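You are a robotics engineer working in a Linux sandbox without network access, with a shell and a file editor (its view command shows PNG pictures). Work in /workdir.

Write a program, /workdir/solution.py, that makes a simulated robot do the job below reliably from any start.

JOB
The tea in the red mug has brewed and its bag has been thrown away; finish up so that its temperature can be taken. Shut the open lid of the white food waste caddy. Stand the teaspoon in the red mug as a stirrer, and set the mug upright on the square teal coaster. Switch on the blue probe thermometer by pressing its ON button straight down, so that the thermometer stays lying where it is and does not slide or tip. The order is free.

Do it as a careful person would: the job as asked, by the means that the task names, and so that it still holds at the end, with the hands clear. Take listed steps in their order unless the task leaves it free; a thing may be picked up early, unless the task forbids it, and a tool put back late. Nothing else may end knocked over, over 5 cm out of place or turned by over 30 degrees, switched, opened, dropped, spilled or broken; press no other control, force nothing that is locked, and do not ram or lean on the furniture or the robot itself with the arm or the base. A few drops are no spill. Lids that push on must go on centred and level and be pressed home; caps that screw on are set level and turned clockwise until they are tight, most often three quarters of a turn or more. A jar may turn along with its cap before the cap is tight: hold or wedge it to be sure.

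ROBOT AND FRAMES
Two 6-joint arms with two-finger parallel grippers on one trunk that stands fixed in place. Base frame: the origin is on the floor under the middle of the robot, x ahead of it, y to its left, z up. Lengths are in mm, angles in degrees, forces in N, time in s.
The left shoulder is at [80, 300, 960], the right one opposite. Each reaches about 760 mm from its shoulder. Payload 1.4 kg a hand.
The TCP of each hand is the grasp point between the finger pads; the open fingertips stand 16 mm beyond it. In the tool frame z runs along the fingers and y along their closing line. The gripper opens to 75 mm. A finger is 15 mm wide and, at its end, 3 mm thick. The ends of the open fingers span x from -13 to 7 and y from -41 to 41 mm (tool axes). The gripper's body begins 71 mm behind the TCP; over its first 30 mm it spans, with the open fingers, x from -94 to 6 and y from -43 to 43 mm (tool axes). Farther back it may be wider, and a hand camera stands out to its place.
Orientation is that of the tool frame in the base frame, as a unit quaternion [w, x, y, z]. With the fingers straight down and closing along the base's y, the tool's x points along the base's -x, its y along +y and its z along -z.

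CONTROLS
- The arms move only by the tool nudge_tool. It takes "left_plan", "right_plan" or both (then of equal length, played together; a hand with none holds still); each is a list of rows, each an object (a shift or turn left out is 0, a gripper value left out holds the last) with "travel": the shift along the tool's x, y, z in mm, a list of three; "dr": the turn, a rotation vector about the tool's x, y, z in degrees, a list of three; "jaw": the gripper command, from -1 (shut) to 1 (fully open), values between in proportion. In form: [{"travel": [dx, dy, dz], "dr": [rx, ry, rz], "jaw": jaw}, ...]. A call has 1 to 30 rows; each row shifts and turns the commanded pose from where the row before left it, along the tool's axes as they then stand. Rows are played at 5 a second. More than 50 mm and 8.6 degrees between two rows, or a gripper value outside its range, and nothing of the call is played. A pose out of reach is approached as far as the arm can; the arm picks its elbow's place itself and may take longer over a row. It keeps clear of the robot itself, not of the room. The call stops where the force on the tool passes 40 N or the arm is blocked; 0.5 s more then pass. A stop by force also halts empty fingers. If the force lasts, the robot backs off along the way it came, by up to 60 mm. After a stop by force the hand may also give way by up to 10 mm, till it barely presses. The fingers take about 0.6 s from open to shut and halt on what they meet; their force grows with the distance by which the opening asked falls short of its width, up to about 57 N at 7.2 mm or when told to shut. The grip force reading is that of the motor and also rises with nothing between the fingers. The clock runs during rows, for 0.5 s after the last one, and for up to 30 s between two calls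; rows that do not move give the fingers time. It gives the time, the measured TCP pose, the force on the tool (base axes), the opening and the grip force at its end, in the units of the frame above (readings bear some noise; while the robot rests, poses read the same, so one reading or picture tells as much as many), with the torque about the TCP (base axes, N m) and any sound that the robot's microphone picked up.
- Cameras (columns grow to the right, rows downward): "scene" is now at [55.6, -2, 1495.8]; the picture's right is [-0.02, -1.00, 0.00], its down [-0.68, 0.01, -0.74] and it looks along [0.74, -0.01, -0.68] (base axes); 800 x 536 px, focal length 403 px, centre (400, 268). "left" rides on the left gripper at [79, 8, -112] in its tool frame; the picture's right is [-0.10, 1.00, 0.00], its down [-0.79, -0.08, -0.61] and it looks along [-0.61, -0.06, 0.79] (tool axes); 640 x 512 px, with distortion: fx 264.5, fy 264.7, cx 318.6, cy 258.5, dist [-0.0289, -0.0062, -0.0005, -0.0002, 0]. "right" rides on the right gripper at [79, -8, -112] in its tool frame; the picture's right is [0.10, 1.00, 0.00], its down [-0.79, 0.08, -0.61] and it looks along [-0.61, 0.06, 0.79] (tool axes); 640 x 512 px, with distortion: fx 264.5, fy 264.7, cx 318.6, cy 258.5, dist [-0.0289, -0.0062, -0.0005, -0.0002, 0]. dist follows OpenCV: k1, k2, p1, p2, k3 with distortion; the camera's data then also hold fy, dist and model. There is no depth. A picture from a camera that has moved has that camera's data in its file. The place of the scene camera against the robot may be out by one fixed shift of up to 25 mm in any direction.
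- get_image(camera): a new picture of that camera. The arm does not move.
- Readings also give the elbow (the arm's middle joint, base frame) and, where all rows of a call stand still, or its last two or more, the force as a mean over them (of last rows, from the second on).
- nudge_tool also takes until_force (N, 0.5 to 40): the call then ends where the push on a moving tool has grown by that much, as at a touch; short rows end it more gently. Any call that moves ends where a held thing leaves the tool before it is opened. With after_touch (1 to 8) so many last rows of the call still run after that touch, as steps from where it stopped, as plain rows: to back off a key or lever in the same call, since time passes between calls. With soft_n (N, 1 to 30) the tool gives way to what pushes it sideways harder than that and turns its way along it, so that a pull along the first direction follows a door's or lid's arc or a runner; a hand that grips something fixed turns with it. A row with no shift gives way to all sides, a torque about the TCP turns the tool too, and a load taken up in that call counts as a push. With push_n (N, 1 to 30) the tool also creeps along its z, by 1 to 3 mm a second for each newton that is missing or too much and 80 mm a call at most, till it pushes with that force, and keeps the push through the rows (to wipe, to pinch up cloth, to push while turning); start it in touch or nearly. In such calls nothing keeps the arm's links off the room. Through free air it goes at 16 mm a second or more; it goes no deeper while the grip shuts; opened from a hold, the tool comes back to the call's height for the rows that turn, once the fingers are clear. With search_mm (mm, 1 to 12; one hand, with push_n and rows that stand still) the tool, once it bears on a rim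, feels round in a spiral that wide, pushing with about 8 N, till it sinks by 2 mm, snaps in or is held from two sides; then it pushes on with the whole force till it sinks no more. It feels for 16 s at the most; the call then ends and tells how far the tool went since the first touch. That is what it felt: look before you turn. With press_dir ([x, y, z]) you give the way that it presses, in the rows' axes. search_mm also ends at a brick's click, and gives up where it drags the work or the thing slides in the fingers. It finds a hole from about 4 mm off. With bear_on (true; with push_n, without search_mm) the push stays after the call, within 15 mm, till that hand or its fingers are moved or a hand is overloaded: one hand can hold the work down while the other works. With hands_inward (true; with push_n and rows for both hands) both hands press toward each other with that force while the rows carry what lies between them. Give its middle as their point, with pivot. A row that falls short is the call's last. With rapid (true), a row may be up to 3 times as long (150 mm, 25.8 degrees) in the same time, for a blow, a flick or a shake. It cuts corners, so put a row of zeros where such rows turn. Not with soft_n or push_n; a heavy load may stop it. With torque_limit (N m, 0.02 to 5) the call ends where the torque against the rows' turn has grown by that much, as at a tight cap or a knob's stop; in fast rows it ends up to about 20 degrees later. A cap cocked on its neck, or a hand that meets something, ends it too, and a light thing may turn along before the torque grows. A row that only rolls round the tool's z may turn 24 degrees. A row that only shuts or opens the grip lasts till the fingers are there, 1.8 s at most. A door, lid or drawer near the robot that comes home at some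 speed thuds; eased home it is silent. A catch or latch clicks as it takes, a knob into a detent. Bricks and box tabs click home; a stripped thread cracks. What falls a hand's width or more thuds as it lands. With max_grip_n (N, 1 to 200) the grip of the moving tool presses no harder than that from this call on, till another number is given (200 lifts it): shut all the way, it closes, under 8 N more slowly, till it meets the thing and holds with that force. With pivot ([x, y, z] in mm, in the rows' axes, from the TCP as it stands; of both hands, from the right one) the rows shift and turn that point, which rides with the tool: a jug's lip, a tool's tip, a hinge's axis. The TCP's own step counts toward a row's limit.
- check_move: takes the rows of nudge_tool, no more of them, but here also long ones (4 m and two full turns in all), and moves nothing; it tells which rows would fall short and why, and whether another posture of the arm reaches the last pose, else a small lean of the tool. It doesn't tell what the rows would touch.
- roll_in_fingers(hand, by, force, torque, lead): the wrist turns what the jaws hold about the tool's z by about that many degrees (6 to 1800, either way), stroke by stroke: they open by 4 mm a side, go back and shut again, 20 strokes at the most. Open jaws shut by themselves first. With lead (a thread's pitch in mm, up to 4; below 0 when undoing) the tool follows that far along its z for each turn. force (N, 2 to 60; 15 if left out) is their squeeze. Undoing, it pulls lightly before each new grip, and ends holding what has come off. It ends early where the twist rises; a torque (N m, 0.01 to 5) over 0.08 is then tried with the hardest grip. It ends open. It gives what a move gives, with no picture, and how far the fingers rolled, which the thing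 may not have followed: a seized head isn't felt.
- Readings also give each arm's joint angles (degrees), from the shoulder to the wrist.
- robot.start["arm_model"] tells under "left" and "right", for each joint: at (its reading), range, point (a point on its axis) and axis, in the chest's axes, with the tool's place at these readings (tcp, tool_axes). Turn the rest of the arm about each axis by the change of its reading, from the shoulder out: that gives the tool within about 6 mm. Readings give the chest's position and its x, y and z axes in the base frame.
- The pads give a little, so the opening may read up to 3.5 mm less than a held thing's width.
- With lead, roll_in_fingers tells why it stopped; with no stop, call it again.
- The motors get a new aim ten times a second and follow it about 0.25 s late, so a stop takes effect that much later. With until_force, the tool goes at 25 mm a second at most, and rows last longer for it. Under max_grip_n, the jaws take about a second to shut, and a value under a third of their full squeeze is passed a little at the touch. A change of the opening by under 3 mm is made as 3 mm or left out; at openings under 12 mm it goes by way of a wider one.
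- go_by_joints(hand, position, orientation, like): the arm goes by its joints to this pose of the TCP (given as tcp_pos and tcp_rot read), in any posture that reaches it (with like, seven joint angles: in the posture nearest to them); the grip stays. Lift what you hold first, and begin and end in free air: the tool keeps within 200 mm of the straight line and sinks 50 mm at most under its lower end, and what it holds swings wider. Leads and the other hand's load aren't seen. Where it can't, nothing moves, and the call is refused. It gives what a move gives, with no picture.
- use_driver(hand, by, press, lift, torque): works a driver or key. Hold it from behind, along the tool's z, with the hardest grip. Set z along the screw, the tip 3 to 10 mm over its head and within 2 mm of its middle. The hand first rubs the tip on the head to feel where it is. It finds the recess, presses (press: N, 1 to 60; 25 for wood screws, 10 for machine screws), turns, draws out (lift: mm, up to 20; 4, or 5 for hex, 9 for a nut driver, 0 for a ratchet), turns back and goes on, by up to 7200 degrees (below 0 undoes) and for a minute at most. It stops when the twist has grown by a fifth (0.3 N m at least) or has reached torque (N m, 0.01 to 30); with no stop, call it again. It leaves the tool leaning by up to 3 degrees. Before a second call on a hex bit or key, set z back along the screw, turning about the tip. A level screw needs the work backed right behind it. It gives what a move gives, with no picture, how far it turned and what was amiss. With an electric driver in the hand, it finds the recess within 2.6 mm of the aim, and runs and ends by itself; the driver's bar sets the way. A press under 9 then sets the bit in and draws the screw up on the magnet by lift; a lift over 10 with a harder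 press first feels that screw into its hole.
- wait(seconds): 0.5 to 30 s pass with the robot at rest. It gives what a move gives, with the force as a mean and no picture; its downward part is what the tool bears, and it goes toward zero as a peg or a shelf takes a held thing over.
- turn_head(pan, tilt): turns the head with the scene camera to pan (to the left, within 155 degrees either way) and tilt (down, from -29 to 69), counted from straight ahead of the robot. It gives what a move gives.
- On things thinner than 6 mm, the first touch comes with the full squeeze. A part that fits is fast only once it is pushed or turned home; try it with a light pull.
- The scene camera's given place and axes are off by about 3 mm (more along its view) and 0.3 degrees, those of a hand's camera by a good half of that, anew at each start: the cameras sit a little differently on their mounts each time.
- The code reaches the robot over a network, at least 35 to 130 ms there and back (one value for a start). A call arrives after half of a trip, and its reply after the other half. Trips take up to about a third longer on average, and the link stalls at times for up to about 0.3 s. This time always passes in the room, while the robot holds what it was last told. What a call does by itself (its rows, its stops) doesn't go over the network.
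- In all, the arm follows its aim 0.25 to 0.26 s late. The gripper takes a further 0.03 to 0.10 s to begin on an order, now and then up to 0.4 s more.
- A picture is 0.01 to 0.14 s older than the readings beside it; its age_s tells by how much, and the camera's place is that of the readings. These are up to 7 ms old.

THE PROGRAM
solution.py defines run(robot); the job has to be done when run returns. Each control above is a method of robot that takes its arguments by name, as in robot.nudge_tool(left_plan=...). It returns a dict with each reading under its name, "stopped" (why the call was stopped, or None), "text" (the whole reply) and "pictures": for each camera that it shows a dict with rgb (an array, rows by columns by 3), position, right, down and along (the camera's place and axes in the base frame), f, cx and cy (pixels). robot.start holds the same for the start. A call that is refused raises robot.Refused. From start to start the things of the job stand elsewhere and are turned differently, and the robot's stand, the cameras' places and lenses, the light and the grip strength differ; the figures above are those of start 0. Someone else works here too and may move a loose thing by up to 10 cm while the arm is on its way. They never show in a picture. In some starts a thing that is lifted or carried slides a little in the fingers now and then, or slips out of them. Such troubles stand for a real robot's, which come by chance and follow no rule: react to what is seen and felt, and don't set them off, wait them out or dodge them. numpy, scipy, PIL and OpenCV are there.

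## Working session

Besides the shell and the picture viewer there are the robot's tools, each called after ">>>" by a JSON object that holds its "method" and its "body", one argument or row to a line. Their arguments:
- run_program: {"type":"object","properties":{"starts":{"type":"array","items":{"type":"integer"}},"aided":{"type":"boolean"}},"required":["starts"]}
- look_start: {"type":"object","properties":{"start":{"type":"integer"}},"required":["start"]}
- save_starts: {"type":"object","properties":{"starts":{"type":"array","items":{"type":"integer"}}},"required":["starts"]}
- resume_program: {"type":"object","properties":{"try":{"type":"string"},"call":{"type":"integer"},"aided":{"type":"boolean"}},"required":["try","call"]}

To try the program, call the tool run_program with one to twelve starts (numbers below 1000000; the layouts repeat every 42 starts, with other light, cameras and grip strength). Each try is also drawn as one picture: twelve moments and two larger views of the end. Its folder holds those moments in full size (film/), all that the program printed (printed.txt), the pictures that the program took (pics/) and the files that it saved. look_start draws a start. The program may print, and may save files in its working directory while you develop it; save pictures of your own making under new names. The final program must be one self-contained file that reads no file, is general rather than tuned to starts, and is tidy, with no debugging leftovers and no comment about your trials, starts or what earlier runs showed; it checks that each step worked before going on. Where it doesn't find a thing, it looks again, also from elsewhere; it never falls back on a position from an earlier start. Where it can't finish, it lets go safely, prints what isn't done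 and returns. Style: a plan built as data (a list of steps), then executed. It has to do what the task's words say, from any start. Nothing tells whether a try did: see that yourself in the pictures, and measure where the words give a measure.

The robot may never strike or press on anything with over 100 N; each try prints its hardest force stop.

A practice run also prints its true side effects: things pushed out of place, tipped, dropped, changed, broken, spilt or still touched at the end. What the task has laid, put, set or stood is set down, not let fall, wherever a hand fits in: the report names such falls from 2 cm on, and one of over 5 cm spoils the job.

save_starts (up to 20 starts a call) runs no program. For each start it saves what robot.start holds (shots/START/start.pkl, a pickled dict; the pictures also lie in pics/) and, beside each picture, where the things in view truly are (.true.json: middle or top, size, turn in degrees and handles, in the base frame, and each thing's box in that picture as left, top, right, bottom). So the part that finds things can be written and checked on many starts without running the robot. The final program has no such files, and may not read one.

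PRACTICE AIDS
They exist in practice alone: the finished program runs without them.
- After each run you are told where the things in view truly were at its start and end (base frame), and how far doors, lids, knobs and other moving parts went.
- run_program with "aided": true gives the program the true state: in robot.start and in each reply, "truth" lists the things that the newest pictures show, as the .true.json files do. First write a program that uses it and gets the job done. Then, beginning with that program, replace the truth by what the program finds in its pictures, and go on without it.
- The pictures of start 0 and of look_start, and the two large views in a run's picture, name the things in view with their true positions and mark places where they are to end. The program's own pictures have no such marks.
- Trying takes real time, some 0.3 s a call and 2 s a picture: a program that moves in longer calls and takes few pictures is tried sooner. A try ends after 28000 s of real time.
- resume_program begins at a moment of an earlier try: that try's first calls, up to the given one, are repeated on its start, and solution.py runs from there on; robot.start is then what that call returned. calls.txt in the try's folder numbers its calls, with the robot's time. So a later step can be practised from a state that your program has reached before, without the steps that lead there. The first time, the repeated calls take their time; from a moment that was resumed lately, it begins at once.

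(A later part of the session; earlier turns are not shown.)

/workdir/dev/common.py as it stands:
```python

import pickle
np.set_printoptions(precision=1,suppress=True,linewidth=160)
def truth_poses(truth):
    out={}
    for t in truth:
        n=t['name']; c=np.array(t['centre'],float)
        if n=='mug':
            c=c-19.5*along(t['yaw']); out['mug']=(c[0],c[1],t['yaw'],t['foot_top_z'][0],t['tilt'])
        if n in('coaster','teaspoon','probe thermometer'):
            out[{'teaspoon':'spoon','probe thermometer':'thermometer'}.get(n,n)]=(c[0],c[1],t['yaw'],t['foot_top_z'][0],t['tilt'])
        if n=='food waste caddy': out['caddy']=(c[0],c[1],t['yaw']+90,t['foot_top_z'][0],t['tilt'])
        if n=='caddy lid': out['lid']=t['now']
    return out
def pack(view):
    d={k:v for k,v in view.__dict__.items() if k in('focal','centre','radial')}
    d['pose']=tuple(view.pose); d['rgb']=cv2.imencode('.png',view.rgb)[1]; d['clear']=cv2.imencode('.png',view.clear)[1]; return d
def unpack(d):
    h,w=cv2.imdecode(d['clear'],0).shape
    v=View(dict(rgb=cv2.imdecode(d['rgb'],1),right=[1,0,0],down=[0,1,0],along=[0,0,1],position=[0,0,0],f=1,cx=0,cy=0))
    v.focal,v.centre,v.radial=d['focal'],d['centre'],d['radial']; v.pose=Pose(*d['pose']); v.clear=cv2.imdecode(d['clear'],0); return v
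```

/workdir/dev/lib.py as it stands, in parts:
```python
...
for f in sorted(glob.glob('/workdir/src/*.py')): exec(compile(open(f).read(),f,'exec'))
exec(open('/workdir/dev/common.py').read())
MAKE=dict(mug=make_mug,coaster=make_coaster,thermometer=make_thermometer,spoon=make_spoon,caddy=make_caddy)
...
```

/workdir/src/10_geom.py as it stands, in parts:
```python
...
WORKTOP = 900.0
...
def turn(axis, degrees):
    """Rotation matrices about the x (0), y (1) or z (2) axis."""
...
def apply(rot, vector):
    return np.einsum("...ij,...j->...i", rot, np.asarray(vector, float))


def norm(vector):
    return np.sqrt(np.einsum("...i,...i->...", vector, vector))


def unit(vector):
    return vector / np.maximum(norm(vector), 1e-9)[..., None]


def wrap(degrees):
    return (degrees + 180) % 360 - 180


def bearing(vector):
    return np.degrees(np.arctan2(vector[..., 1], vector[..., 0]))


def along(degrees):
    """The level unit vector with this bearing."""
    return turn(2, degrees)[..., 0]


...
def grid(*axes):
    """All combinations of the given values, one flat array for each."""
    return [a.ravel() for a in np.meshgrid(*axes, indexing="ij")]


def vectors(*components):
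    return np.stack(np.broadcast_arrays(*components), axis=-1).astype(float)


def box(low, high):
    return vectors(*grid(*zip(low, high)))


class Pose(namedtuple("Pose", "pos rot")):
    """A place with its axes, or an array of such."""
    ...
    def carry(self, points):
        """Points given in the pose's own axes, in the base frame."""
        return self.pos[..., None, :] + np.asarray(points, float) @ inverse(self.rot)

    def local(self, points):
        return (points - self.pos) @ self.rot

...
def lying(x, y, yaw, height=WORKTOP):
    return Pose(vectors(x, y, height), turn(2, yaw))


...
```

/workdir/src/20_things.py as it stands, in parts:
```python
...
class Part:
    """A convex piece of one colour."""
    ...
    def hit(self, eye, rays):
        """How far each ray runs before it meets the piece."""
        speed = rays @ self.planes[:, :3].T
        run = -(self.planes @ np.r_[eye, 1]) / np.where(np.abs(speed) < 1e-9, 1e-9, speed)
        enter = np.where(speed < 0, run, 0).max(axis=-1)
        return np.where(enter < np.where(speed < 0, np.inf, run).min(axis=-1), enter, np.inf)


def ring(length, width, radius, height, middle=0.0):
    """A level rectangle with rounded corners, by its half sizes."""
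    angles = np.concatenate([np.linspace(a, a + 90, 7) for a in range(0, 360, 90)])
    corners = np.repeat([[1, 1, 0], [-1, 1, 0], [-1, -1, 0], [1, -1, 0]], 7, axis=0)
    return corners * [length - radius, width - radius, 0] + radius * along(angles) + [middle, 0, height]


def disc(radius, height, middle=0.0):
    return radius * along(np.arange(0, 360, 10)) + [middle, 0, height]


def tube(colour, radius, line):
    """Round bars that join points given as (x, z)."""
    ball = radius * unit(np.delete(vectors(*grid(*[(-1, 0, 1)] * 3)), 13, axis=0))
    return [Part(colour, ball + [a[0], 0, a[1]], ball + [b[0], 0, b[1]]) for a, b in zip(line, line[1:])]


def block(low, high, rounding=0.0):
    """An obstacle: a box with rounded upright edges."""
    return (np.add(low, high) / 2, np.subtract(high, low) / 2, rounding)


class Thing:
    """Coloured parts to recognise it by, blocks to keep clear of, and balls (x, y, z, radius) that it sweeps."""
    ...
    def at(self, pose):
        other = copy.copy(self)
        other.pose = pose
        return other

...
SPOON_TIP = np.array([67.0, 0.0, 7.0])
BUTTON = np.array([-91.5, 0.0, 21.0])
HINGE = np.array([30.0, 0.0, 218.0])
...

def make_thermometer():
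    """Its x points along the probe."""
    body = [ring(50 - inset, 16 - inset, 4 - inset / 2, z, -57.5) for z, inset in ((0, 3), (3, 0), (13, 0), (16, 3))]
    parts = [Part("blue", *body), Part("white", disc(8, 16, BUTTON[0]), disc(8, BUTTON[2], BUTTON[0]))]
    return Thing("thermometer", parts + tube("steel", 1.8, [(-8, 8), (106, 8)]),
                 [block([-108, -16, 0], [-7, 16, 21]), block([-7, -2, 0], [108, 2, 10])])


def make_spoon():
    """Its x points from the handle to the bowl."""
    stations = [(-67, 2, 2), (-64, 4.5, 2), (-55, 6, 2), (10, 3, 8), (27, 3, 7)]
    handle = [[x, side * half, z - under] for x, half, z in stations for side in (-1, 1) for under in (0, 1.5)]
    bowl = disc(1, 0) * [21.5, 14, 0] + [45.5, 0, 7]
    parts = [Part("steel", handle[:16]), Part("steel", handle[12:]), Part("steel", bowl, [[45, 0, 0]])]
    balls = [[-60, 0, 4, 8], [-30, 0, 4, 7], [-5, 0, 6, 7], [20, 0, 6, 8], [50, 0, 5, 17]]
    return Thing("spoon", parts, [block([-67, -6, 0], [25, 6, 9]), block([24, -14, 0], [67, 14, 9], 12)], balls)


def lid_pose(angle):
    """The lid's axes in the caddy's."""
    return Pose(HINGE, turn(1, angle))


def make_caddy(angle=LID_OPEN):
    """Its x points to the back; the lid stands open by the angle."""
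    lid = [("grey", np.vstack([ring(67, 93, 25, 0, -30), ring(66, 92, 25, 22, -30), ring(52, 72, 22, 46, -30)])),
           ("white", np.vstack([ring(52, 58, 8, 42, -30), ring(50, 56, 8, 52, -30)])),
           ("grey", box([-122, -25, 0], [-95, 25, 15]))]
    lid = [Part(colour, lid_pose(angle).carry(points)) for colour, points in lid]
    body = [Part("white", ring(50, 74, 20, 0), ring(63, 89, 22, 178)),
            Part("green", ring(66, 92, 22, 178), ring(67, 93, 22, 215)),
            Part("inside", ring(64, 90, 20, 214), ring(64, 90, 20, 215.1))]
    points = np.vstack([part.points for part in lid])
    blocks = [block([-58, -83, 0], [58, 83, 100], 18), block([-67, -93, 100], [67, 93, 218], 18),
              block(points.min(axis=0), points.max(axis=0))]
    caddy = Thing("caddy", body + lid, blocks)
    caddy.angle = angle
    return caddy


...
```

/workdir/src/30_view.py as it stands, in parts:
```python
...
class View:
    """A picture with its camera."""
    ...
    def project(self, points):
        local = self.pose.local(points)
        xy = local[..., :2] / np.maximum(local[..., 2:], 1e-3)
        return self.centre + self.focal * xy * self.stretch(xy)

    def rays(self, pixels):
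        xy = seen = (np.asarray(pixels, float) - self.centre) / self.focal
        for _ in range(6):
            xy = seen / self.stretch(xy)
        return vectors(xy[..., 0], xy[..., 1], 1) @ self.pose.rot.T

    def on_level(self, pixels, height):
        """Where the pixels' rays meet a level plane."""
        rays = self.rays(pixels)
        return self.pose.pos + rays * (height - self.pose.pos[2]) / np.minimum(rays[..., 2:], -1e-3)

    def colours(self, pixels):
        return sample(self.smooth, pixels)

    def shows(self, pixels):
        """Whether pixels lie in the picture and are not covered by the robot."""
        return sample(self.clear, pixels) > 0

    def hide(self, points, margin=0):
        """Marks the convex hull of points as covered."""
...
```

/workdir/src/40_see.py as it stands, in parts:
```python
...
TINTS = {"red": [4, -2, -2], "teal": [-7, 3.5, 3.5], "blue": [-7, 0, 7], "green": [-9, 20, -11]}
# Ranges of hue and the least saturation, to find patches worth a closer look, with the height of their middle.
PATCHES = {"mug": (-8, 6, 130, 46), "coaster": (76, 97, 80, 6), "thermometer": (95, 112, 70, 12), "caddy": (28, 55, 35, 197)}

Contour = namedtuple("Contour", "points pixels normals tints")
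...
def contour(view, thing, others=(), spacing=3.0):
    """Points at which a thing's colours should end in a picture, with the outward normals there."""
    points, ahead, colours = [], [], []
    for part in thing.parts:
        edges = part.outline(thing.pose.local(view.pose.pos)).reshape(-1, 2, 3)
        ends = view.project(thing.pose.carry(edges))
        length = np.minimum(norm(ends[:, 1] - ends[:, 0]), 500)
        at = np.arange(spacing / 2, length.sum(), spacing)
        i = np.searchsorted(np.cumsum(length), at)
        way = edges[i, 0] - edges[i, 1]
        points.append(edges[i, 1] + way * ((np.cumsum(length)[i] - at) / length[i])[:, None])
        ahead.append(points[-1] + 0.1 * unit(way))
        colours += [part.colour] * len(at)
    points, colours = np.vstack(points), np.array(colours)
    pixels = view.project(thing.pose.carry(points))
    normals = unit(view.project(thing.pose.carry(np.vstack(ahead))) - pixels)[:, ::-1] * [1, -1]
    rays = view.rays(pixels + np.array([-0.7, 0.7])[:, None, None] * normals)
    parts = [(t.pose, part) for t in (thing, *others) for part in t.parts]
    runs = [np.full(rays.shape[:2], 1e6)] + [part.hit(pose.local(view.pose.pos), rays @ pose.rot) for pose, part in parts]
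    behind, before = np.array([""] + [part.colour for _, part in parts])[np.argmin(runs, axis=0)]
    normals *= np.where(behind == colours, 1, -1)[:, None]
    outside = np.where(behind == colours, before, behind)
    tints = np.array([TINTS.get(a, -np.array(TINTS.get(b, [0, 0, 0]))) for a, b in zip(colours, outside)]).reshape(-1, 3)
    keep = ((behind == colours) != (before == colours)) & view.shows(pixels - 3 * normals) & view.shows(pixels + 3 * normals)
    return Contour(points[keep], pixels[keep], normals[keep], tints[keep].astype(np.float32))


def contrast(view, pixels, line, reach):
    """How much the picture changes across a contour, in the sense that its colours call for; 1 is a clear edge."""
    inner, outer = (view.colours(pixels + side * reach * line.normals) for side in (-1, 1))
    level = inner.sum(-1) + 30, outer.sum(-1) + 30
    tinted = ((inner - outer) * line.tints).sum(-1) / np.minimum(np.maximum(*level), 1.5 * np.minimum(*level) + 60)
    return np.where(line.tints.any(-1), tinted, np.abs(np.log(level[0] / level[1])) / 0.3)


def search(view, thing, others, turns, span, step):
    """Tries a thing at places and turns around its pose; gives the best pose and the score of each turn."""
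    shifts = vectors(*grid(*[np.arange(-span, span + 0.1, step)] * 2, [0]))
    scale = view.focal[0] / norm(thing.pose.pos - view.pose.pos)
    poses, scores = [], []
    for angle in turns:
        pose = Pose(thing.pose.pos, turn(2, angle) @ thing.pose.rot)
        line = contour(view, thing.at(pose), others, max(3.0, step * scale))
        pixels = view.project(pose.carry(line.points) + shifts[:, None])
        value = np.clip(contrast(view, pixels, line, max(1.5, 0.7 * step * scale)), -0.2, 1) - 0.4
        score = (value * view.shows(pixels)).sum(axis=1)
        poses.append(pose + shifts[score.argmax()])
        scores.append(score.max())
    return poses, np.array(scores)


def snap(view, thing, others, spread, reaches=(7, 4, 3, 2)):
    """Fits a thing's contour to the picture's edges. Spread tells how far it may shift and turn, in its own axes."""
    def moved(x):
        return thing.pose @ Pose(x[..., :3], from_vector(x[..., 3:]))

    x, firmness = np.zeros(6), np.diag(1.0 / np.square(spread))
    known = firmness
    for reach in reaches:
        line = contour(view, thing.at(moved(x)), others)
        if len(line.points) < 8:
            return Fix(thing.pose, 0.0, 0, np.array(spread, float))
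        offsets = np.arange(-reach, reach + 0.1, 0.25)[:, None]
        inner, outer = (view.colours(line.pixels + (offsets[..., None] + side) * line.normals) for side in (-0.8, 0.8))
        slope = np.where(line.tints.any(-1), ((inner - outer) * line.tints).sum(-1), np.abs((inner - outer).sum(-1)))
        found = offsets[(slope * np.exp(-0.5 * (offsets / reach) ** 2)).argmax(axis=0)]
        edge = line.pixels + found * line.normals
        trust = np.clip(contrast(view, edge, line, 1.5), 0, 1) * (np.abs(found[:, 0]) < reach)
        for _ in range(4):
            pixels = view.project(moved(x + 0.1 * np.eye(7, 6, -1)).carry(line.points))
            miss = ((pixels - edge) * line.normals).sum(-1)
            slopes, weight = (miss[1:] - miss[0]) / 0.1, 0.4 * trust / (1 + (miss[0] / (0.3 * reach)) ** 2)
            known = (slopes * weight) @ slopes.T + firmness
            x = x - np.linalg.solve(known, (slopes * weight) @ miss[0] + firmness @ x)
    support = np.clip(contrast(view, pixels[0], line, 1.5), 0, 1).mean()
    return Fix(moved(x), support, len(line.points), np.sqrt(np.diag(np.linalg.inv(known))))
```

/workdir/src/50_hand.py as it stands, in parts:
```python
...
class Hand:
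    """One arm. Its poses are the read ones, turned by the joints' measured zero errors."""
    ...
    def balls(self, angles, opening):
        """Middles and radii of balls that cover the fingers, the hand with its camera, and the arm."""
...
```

View /tmp/s.png

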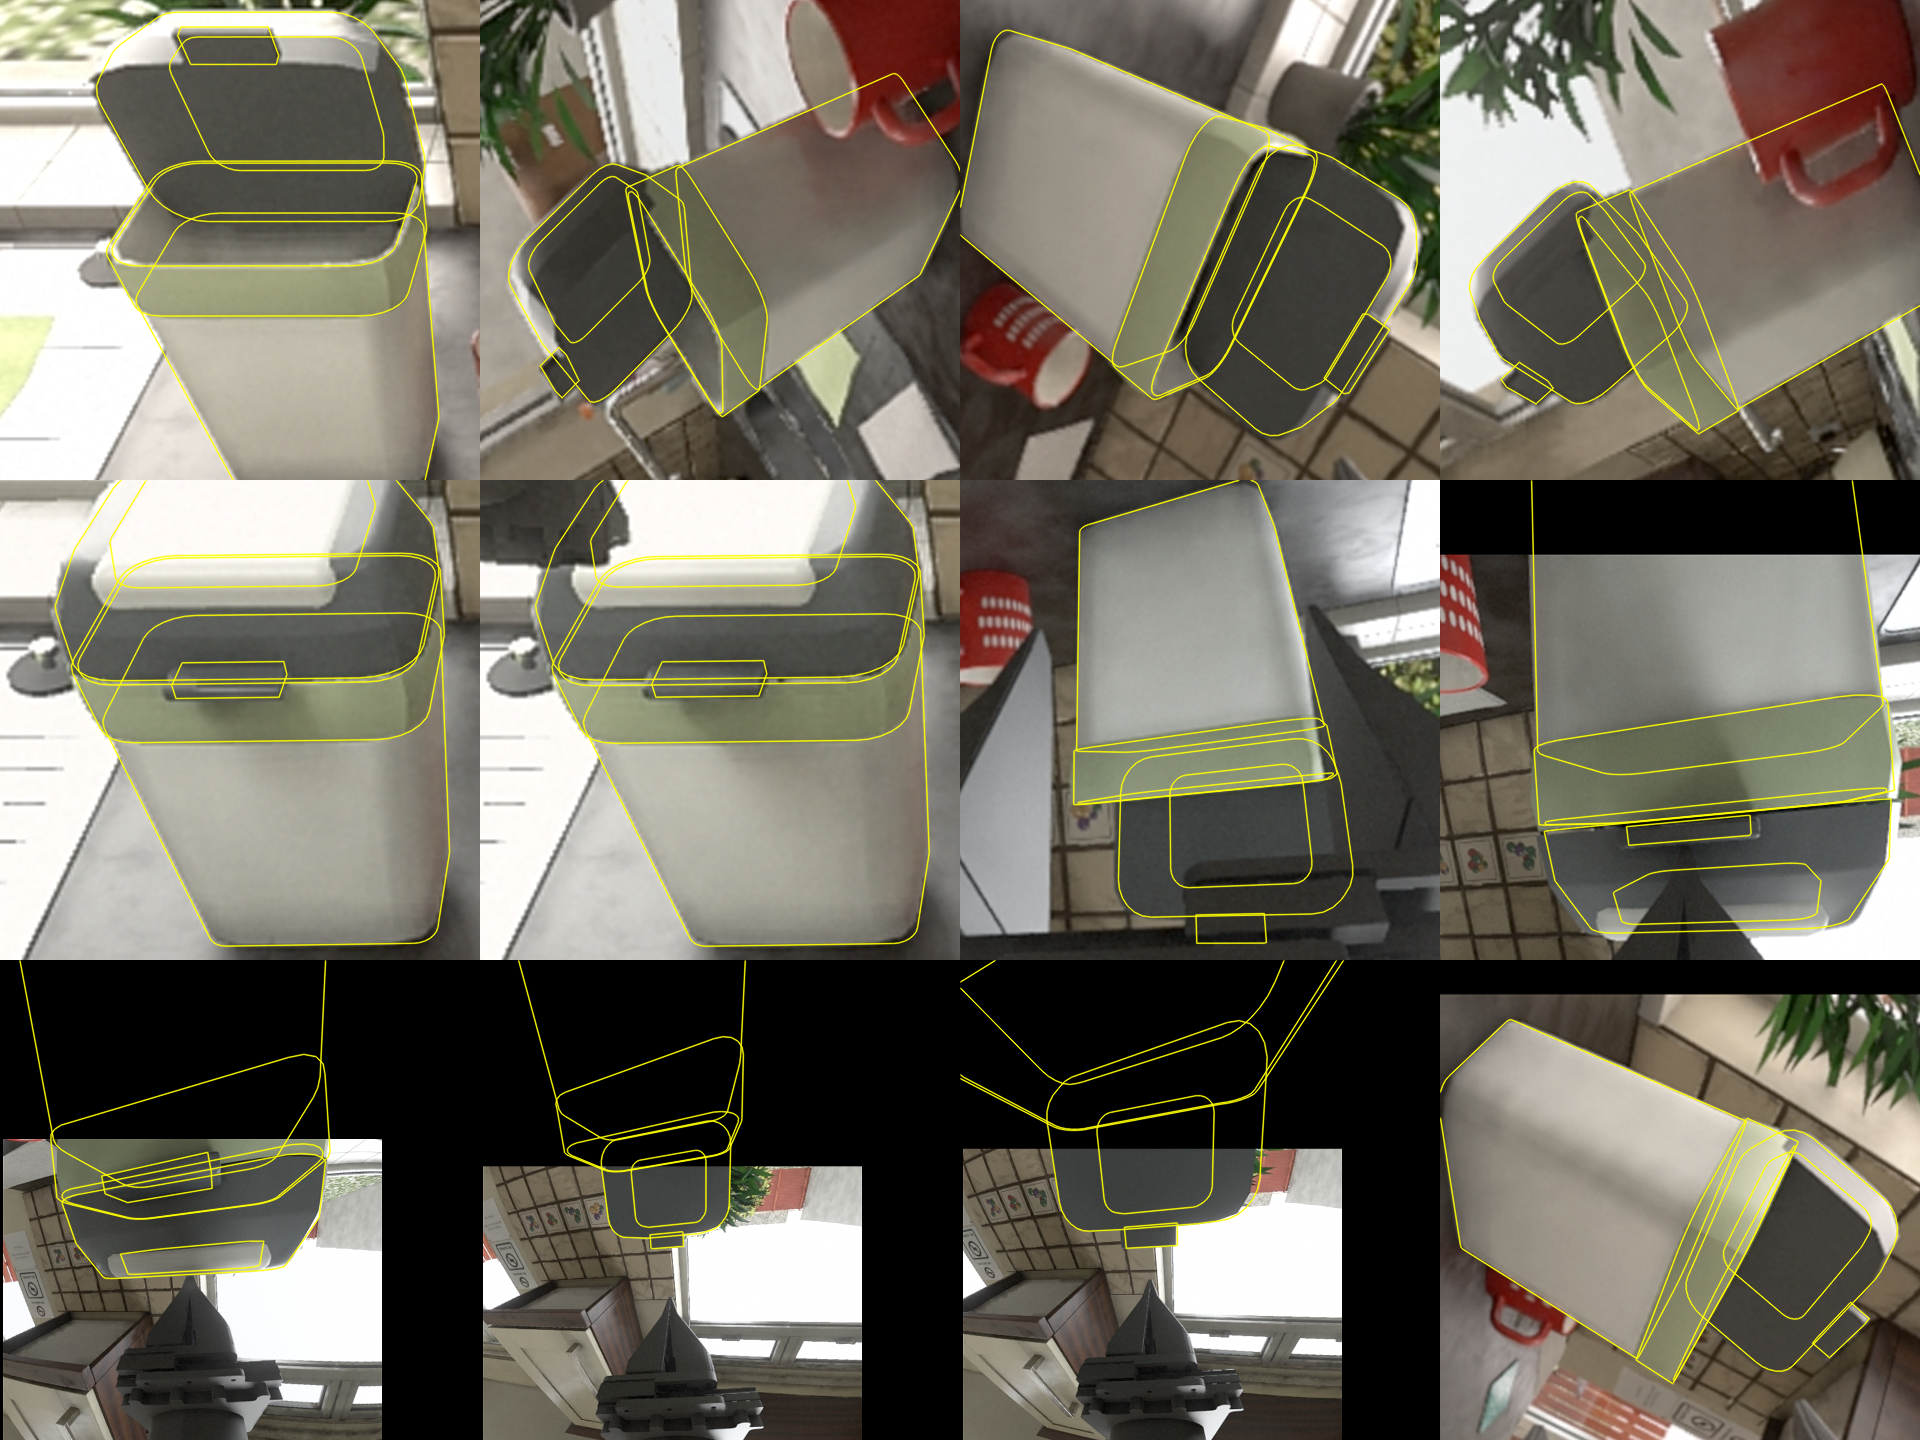

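```bash
cd /workdir && python3 - <<'E'
s=open('/workdir/src/20_things.py').read()
a=s.index('    lid = [("grey"'); b=s.index('    points = np.vstack([part.points for part in lid])')
s=s[:a]+'''    lid = [("grey", [ring(66, 93, 30, 0, -30), ring(62, 94, 30, 29, -30), ring(59, 76, 27, 56, -30)]),
           ("white", [ring(57, 63, 10, 49, -36), ring(53, 60, 10, 60, -36)]),
           ("grey", [box([-118, -27, 0], [-95, 27, 11])])]
    lid = [Part(colour, lid_pose(angle).carry(np.vstack(points))) for colour, points in lid]
    body = [Part("white", ring(50, 74, 16, 0), ring(63, 89, 25, 176)),
            Part("green", ring(64, 91, 26, 176), ring(67, 93, 26, 215)),
            Part("inside", ring(64, 90, 24, 214), ring(64, 90, 24, 215.1))]
'''+s[b:]
open('/workdir/src/20_things.py','w').write(s)

s=open('/workdir/src/40_see.py').read()
a=s.index('    rays = view.rays(pixels + np.array([-0.7'); b=s.index('def contrast')
s=s[:a]+'''    rays = view.rays(pixels + np.array([-2.2, -0.7, 0.7, 2.2])[:, None, None] * normals)
    parts = [(t.pose, part) for t in (thing, *others) for part in t.parts]
    runs = [part.hit(pose.local(view.pose.pos), rays @ pose.rot) for pose, part in parts]
    across = np.array([part.colour for _, part in parts] + [""])[np.argmin(runs + [np.full(rays.shape[:2], 1e6)], axis=0)]
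    outward = across[1] == colours
    normals, across = np.where(outward[:, None], normals, -normals), np.where(outward, across, across[::-1])
    tints = np.array([TINTS.get(a, -np.array(TINTS.get(b, [0, 0, 0]))) for a, b in across[1:3].T]).reshape(-1, 3)
    narrow = (np.isin(across[1:3], list(TINTS)) & (across[1:3] != across[::3])).any(axis=0)
    keep = (across[1] == colours) & (across[2] != colours) & ~narrow
    keep &= view.shows(pixels - 3 * normals) & view.shows(pixels + 3 * normals)
    return Contour(points[keep], pixels[keep], normals[keep], tints[keep].astype(np.float32))


'''+s[b:]
a=s.index('def search'); b=s.index('def snap')
s=s[:a]+'''def search(view, thing, others, turns, span, step, heights=(0,)):
    """Tries a thing at places and turns around its pose, and gives it in the best."""
    shifts = vectors(*grid(*[np.arange(-span, span + 0.1, step)] * 2, heights))
    size = step * view.focal[0] / norm(thing.pose.pos - view.pose.pos)
    best = -np.inf, thing.pose
    for angle in turns:
        pose = Pose(thing.pose.pos, turn(2, angle) @ thing.pose.rot)
        line = contour(view, thing.at(pose), others, max(2.5, size))
        pixels = view.project(pose.carry(line.points) + shifts[:, None])
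        value = np.clip(contrast(view, pixels, line, max(1.5, 0.7 * size)), -0.2, 1) - 0.4
        score = (value * view.shows(pixels)).sum(axis=1) - 0.004 * abs(angle) - 0.002 * norm(shifts)
        if score.max() > best[0]:
            best = score.max(), pose + shifts[score.argmax()]
    return thing.at(best[1])


'''+s[b:]
s+='''

def patch_seeds(view, thing):
    """Places on the worktop that lie under patches of the thing's colour."""
    low, high, saturation, height = PATCHES[thing.name]
    hue, strength, light = np.moveaxis(cv2.cvtColor(view.smooth, cv2.COLOR_RGB2HSV), -1, 0)
    mask = (np.abs(wrap(hue - (low + high) / 2)) < (high - low) / 2) & (strength > saturation) & (light > 35)
    mask = cv2.morphologyEx(mask.astype(np.uint8) * view.clear, cv2.MORPH_CLOSE, np.ones((3, 3)))
    _, _, stats, middles = cv2.connectedComponentsWithStats(cv2.morphologyEx(mask, cv2.MORPH_OPEN, np.ones((3, 3))))
    places = view.on_level(middles[1:], WORKTOP + height)
    area = stats[1:, cv2.CC_STAT_AREA] * (view.pose.local(places)[:, 2] / view.focal[0]) ** 2
    likely = (area > 500) & (area < 20000) & in_bounds(places)
    back = 55 if thing.name == "caddy" else 0
    return [lying(x + back, y, 0) for x, y, _ in places[likely][np.argsort(-area[likely])[:5]]]


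def in_bounds(places):
    """Whether places lie in the part of the worktop that the work could be on."""
    return (places[..., 0] > 300) & (places[..., 0] < 900) & (np.abs(places[..., 1]) < 620)


def spoon_seeds(view, spoon, others, count=6):
    """Poses in which the spoon's outline runs along edges of the worktop as seen from above."""
    cell = 2.0
    x, y = np.meshgrid(np.arange(280, 900, cell), np.arange(-520, 520, cell), indexing="ij")
    pixels = view.project(vectors(x, y, WORKTOP + 5))
    free = copy.copy(view)
    free.clear = view.clear.copy()
    for other in others:
        for part in other.parts:
            free.hide(other.pose.carry(part.points), margin=2)
    shown = cv2.erode(free.shows(pixels).astype(np.uint8), np.ones((3, 3)))
    light = np.log(view.colours(pixels).sum(axis=-1) + 30)
    slope = cv2.Sobel(light, cv2.CV_32F, 0, 1) + 1j * cv2.Sobel(light, cv2.CV_32F, 1, 0)
    edges = (shown * slope ** 2 / (np.abs(slope) ** 2 + 0.25)).astype(np.complex64)
    above = copy.copy(view)
    above.pose = Pose(np.array([0, 0, WORKTOP + view.focal[0]]), turn(0, 180))
    above.clear = np.ones_like(view.clear)
    line = contour(above, spoon.at(lying(0, 0, 0)), spacing=2)
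    yaws, scores = np.arange(0, 360, 4), []
    for yaw in yaws:
        kernel = np.zeros((75, 75), np.complex64)
        cells = np.round(apply(turn(2, yaw), line.points)[:, :2] / cell).astype(int) + 37
        np.add.at(kernel, tuple(cells.T), np.exp(2j * np.radians(yaw - bearing(line.normals))))
        scores.append(sum(cv2.filter2D(part(edges).copy(), -1, part(kernel).copy()) for part in (np.real, np.imag)))
    best, seeds = np.max(scores, axis=0), []
    for _ in range(count):
        i, j = np.unravel_index(best.argmax(), best.shape)
        seeds.append(lying(x[i, j], y[i, j], yaws[np.argmax([score[i, j] for score in scores])]))
        best[max(i - 8, 0):i + 9, max(j - 8, 0):j + 9] = -np.inf
    return seeds


def front_edge(view):
    """The x of the worktop's front edge, where the dark top ends above the pale doors."""
    x, y = np.meshgrid(np.arange(250, 560, 2.0), np.arange(-260, 260, 4.0), indexing="ij")
    pixels = view.project(vectors(x, y, WORKTOP - 30))
    light = np.where(view.shows(pixels), np.log(view.colours(pixels).sum(axis=-1) + 30), np.nan)
    level = np.nanmedian(light, axis=1)
    return x[np.nanargmax(level[:-6] - level[6:]) + 3, 0]
'''
s=s.replace('''PATCHES = {"mug": (-8, 6, 130, 46), "coaster": (76, 97, 80, 6), "thermometer": (95, 112, 70, 12), "caddy": (28, 55, 35, 197)}''','''PATCHES = {"mug": (-16, 14, 0.5, 46), "coaster": (150, 192, 0.3, 6), "thermometer": (190, 225, 0.25, 12),
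           "caddy": (58, 110, 0.15, 197)}''')
s+='''

# For each thing: the turns to try, how far to search around a patch, and the support that a true fit has at least.
HUNTS = {"mug": (range(-180, 180, 12), 24, 0.62), "coaster": (range(-45, 45, 10), 24, 0.6),
         "thermometer": (range(-180, 180, 10), 24, 0.6), "caddy": (range(-20, 21, 10), 48, 0.5),
         "spoon": ([0], 4, 0.6)}


def refine(view, thing, others, turns, span):
    """The best fit of a thing that stands on the worktop within a span of its pose."""
    thing = search(view, thing, others, turns, span, span / 4)
    around = HUNTS["mug"][0] if thing.name == "mug" else (-6, -3, 0, 3, 6)
    thing = search(view, thing, others, around, 6, 2, heights=(-6, 0, 6) if span > 4 else (0,))
    height = thing.pose.pos[2] - view.level
    thing = thing.at(thing.pose + (thing.pose.pos - view.pose.pos) * height / (view.pose.pos[2] - thing.pose.pos[2]) * 0)
    return snap(view, thing, others, [30, 30, 5, 0.3, 0.3, 10])
'''
s=s[:s.index('def refine')]+'''def refine(view, thing, others, turns, span):
    """The best fit of a thing that stands on the worktop within a span of its pose."""
    thing = search(view, thing, others, turns, span, span / 4)
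    around = HUNTS["mug"][0] if thing.name == "mug" else (-6, -3, 0, 3, 6)
    thing = search(view, thing, others, around, 6, 2, heights=(-6, 0, 6))
    return snap(view, thing, others, [30, 30, 5, 0.3, 0.3, 10])


def hunt(view, thing, others):
    """Fits of a thing at each likely place in a picture, the best first."""
    turns, span, _ = HUNTS[thing.name]
    seeds = spoon_seeds(view, thing, others) if thing.name == "spoon" else patch_seeds(view, thing)
    return sorted((refine(view, thing.at(seed), others, turns, span) for seed in seeds), key=lambda fix: -fix.support)
'''
open('/workdir/src/40_see.py','w').write(s)

s=open('/workdir/src/20_things.py').read()
a=s.index('def make_thermometer'); b=s.index('def make_spoon')
s=s[:a]+'''def make_thermometer():
    """Its origin lies under the middle of the body, and its x points along the probe."""
    body = [ring(50 - inset, 16 - inset, 4 - inset / 2, z) for z, inset in ((0, 3), (3, 0), (13, 0), (16, 3))]
    parts = [Part("blue", *body), Part("white", disc(8, 16, BUTTON[0]), disc(8, BUTTON[2], BUTTON[0]))]
    return Thing("thermometer", parts + tube("steel", 1.8, [(50, 8), (163, 8)]),
                 [block([-50, -16, 0], [50, 16, 21]), block([50, -2, 0], [165, 2, 10])])


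'''+s[b:]
s=s.replace('BUTTON = np.array([-91.5,','BUTTON = np.array([-34.0,')
open('/workdir/src/20_things.py','w').write(s)
s=open('/workdir/dev/common.py').read()
s=s.replace("        if n in('coaster','teaspoon'","        if n=='probe thermometer': c=c-57.5*along(t['yaw'])\n        if n in('coaster','teaspoon'")
s=s.replace("        if n=='caddy lid': out['lid']=t['now']","        if n=='caddy lid': out['lid']=t['now']; out.setdefault('caddy',(t['pivot'][0]-30,t['pivot'][1],0,900,0))")
open('/workdir/dev/common.py','w').write(s)
E
cat > dev/t_scene.py <<'E'
exec(open('/workdir/dev/lib.py').read())
rng=eval(sys.argv[1])
for s in rng:
    st=pickle.load(open(f'shots/{s}/start.pkl','rb')); T=truth_poses(json.load(open(f'shots/{s}/pics/000_scene.true.json'))['things'])
    class R: start=st
    v=View(st['pictures']['scene'])
    for side in('left','right'):
        h=Hand(R,side); m,r=h.balls(h.here,75)
        for c,q in zip(m,r): v.hide(c+q*1.1*unit(box([-1]*3,[1]*3)),3)
    oth=[]; o=f'{s:2d} '; t=time.time()
    for n in('mug','caddy','coaster','thermometer','spoon'):
        th=MAKE[n](); F=hunt(v,th,oth)
        if not F: o+=f'|{n[:3]} none'; continue
        f=F[0]; e=f.pose.pos-lying(*T[n][:4]).pos; y=wrap(f.pose.yaw-T[n][2]); y=wrap(y*4)/4 if n=='coaster' else y
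        sec=max([g.support for g in F if norm(g.pose.pos-f.pose.pos)>25]+[0])
        o+=f'|{n[:3]} {e[0]:3.0f},{e[1]:3.0f},{y:4.0f} {f.support:.2f}/{sec:.2f} '
        oth.append(th.at(f.pose))
    print(o,'edge %.0f'%(front_edge(v)-T['caddy'][0]+285),'%.1fs'%(time.time()-t),flush=True)
E
python3 dev/t_scene.py 'range(0,16)' > /tmp/a.txt 2>&1 & python3 dev/t_scene.py 'range(16,32)' > /tmp/b.txt 2>&1; wait; cat /tmp/a.txt /tmp/b.txt
```

```text
 0 |mug  11, 11,  -1 0.81/0.00 |cad  11, 10,   1 0.70/0.44 |coa  11, 10,   0 1.00/0.00 |the  12,  9,  -0 0.90/0.00 |spo   7,  9,   0 0.97/0.84  edge 7 2.5s
 1 |mug  10,  4,  -1 0.82/0.00 |cad   5,  4,   1 0.72/0.40 |coa  10,  2,   0 1.00/0.00 |the   5,  4,  -0 0.99/0.00 |spo   8,  4,   1 1.00/0.91  edge 3 2.3s
 2 |mug  20,-17,  -1 0.77/0.00 |cad  16,-18,   2 0.75/0.43 |coa  21,-20,  -0 1.00/0.00 |the  19,-18,  -0 0.88/0.00 |spo  14,-18,   1 0.95/0.88  edge 13 2.5s
 3 |mug  -2,-10, 154 0.65/0.00 |cad  -8,-11,   2 0.71/0.36 |coa  -0,-12,   1 0.99/0.00 |the   3,-14,  -1 0.89/0.00 |spo  -8,-10,   0 0.98/0.69  edge -13 2.3s
 4 |mug   8, 15,  -1 0.85/0.00 |cad  -2, 14,   2 0.69/0.39 |coa   5, 12,  -0 1.00/0.00 |the   2, 13,  -2 0.82/0.00 |spo   7, 14,   1 0.97/0.94  edge -7 2.2s
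 5 |mug  23,-11,-170 0.73/0.00 |cad  19,-10,   2 0.76/0.43 |coa  25,-12,   1 0.99/0.00 |the  28,-15,   1 0.93/0.00 |spo  18, -9,  -0 0.99/0.78  edge 17 2.3s
/workdir/src/40_see.py:151: RuntimeWarning: All-NaN slice encountered
  level = np.nanmedian(light, axis=1)
 6 |mug  13, -7,   1 0.82/0.00 |cad  12, -8,   1 0.70/0.40 |coa  16, -9,   0 1.00/0.00 |the  15, -9,  -1 0.92/0.00 |spo  14, -7,   1 0.97/0.80  edge 3 2.4s
 7 |mug -13, 11,   0 0.69/0.00 |cad -19, 10,   2 0.72/0.39 |coa -14,  9,   0 1.00/0.00 |the -17,  9,   0 0.98/0.00 |spo -20,  8,   1 0.98/0.90  edge -21 2.4s
 8 |mug -18,  3,   1 0.74/0.00 |cad -21,  3,   2 0.69/0.29 |coa -16,  3,   0 0.99/0.00 |the none|spo -15,  4,   1 0.99/0.83  edge -29 2.4s
 9 |mug   9, 11,   3 0.87/0.00 |cad  -2, 13,   2 0.74/0.42 |coa   9,  8,  -0 0.88/0.00 |the  -2, 13,   1 0.96/0.00 |spo   2, 13,   0 1.00/0.87  edge -3 2.4s
10 |mug  -0,-15,  -0 0.79/0.00 |cad  -6,-15,   1 0.76/0.43 |coa   9,-20,  -0 1.00/0.00 |the  -3,-15,   0 1.00/0.00 |spo   7,-13,  -1 0.94/0.85  edge -3 2.4s
11 |mug  -8,-20,  -0 0.78/0.00 |cad -13,-18,   1 0.75/0.39 |coa  -5,-22,   1 1.00/0.00 |the none|spo  -7,-20,   1 1.00/0.84  edge -21 2.2s
12 |mug   3,-20,  -1 0.86/0.00 |cad  -2,-20,   1 0.77/0.42 |coa   1,-21,  -0 0.99/0.00 |the  -5,-19,  -1 0.94/0.00 |spo   0,-20,   0 1.00/0.75  edge -11 2.4s
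13 |mug -14, 13,  -1 0.88/0.00 |cad -21, 12,   1 0.74/0.38 |coa -17, 12,   0 1.00/0.00 |the -23, 14,  -1 0.93/0.00 |spo -13, 16,  -0 1.00/0.76  edge -27 2.3s
14 |mug  -3,  3,  -1 0.86/0.00 |cad -12,  2,   2 0.73/0.41 |coa -12,  4,   0 1.00/0.00 |the -11,  3,   0 0.95/0.00 |spo  -8,  4,   0 0.96/0.72  edge -15 2.4s
15 |mug   0,  9, 151 0.67/0.00 |cad  -8,  8,   2 0.74/0.42 |coa  -5,  7,  -0 1.00/0.00 |the  -5,  7,  -0 0.97/0.00 |spo  -2,  8,   1 1.00/0.82  edge -15 2.3s
16 |mug  26,-10,   4 0.88/0.00 |cad  15,-12,   2 0.72/0.47 |coa  24,-16,  -0 1.00/0.00 |the  23,-13,  -0 0.90/0.00 |spo 306,-257,  31 0.97/0.97  edge 9 2.5s
17 |mug   4, 16,  -0 0.86/0.00 |cad  -0, 15,   1 0.72/0.43 |coa   1, 15,   0 1.00/0.00 |the   1, 16,   0 0.97/0.00 |spo  -3, 15,  -1 0.99/0.75  edge -5 2.5s
18 |mug -14,-16,  -0 0.75/0.00 |cad -13,-18,   2 0.69/0.35 |coa -11,-18,  -0 1.00/0.00 |the -10,-18,  -1 0.97/0.00 |spo -15,-16,  -1 0.98/0.89  edge -15 2.4s
19 |mug  -2,-17,   2 0.74/0.39 |cad  -1,-18,   1 0.74/0.42 |coa  -4,-15,  -1 0.99/0.00 |the   7,-20,  -1 0.84/0.00 |spo   2,-17,   0 1.00/0.94  edge -7 2.3s
20 |mug  22, -1,  -0 0.76/0.00 |cad  21, -2,   1 0.77/0.45 |coa  23, -2,  -0 1.00/0.00 |the  18,  0,  -1 0.98/0.00 |spo  22, -1,   0 0.98/0.85  edge 17 2.3s
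21 |mug  24, 10, -32 0.67/0.00 |cad  17,  9,   2 0.74/0.41 |coa  23,  9,  -0 1.00/0.00 |the  26,  8,  -0 0.98/0.00 |spo  19, 11,   0 1.00/0.89  edge 11 2.3s
22 |mug  -4, 12,  -4 0.71/0.00 |cad -16,  9,   1 0.75/0.46 |coa -18,  9,   0 1.00/0.20 |the -17, 10,   0 0.98/0.28 |spo 213,-377,  67 0.83/0.82  edge -19 2.4s
23 |mug  14, 12,  -3 0.83/0.00 |cad   6, 11,   1 0.69/0.38 |coa  12, 10,  -1 0.99/0.00 |the  15,  9,   0 0.90/0.00 |spo   7, 12,  -0 0.96/0.83  edge 5 2.4s
24 |mug  -9,  6,   0 0.82/0.00 |cad -16,  5,   1 0.71/0.37 |coa  -8,  3,  -0 1.00/0.00 |the  -7,  1,   0 0.94/0.00 |spo -11,  5,  -0 1.00/0.74  edge -21 2.3s
25 |mug  10, 18,   0 0.79/0.00 |cad   3, 17,   1 0.70/0.38 |coa   1, 19,  -1 0.99/0.00 |the   6, 16,  -1 0.98/0.00 |spo   6, 19,  -1 0.98/0.88  edge -7 2.3s
26 |mug  21, -1,  -2 0.89/0.00 |cad  13, -1,   2 0.74/0.40 |coa  22, -4,  -0 1.00/0.00 |the  16, -2,   1 0.88/0.00 |spo  11, -2,   1 1.00/0.90  edge 5 2.3s
27 |mug  19,  2,   2 0.75/0.00 |cad  10, -0,   1 0.72/0.40 |coa  13,  1,   1 1.00/0.00 |the  17, -1,   0 0.84/0.00 |spo   7, -1,  -0 0.96/0.93  edge 7 2.1s
28 |mug  17, -8,  -1 0.77/0.00 |cad -120,224,   3 0.44/0.23 |coa  18,-10,   0 1.00/0.00 |the  13, -8,  -1 0.94/0.00 |spo  13, -9,   1 0.97/0.82  edge 5 2.3s
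/workdir/src/40_see.py:151: RuntimeWarning: All-NaN slice encountered
  level = np.nanmedian(light, axis=1)
29 |mug  18,-13,  35 0.73/0.00 |cad  12,-13,   2 0.66/0.41 |coa  21,-15,   0 1.00/0.00 |the  12,-12,   0 0.94/0.00 |spo  13,-12,   0 1.00/0.86  edge 9 2.4s
30 |mug  23,  2,   0 0.73/0.00 |cad  17,  2,   1 0.71/0.44 |coa  14,  2,  -1 1.00/0.00 |the  20,  1,  -1 0.93/0.00 |spo  21,  2,  -2 0.94/0.82  edge 13 2.3s
31 |mug  -5,-14,   0 0.73/0.00 |cad  -8,-15,   2 0.70/0.50 |coa  -2,-16,   0 1.00/0.00 |the  -0,-18,   0 0.96/0.00 |spo  -3,-14,  -1 0.99/0.75  edge -9 2.4s
```

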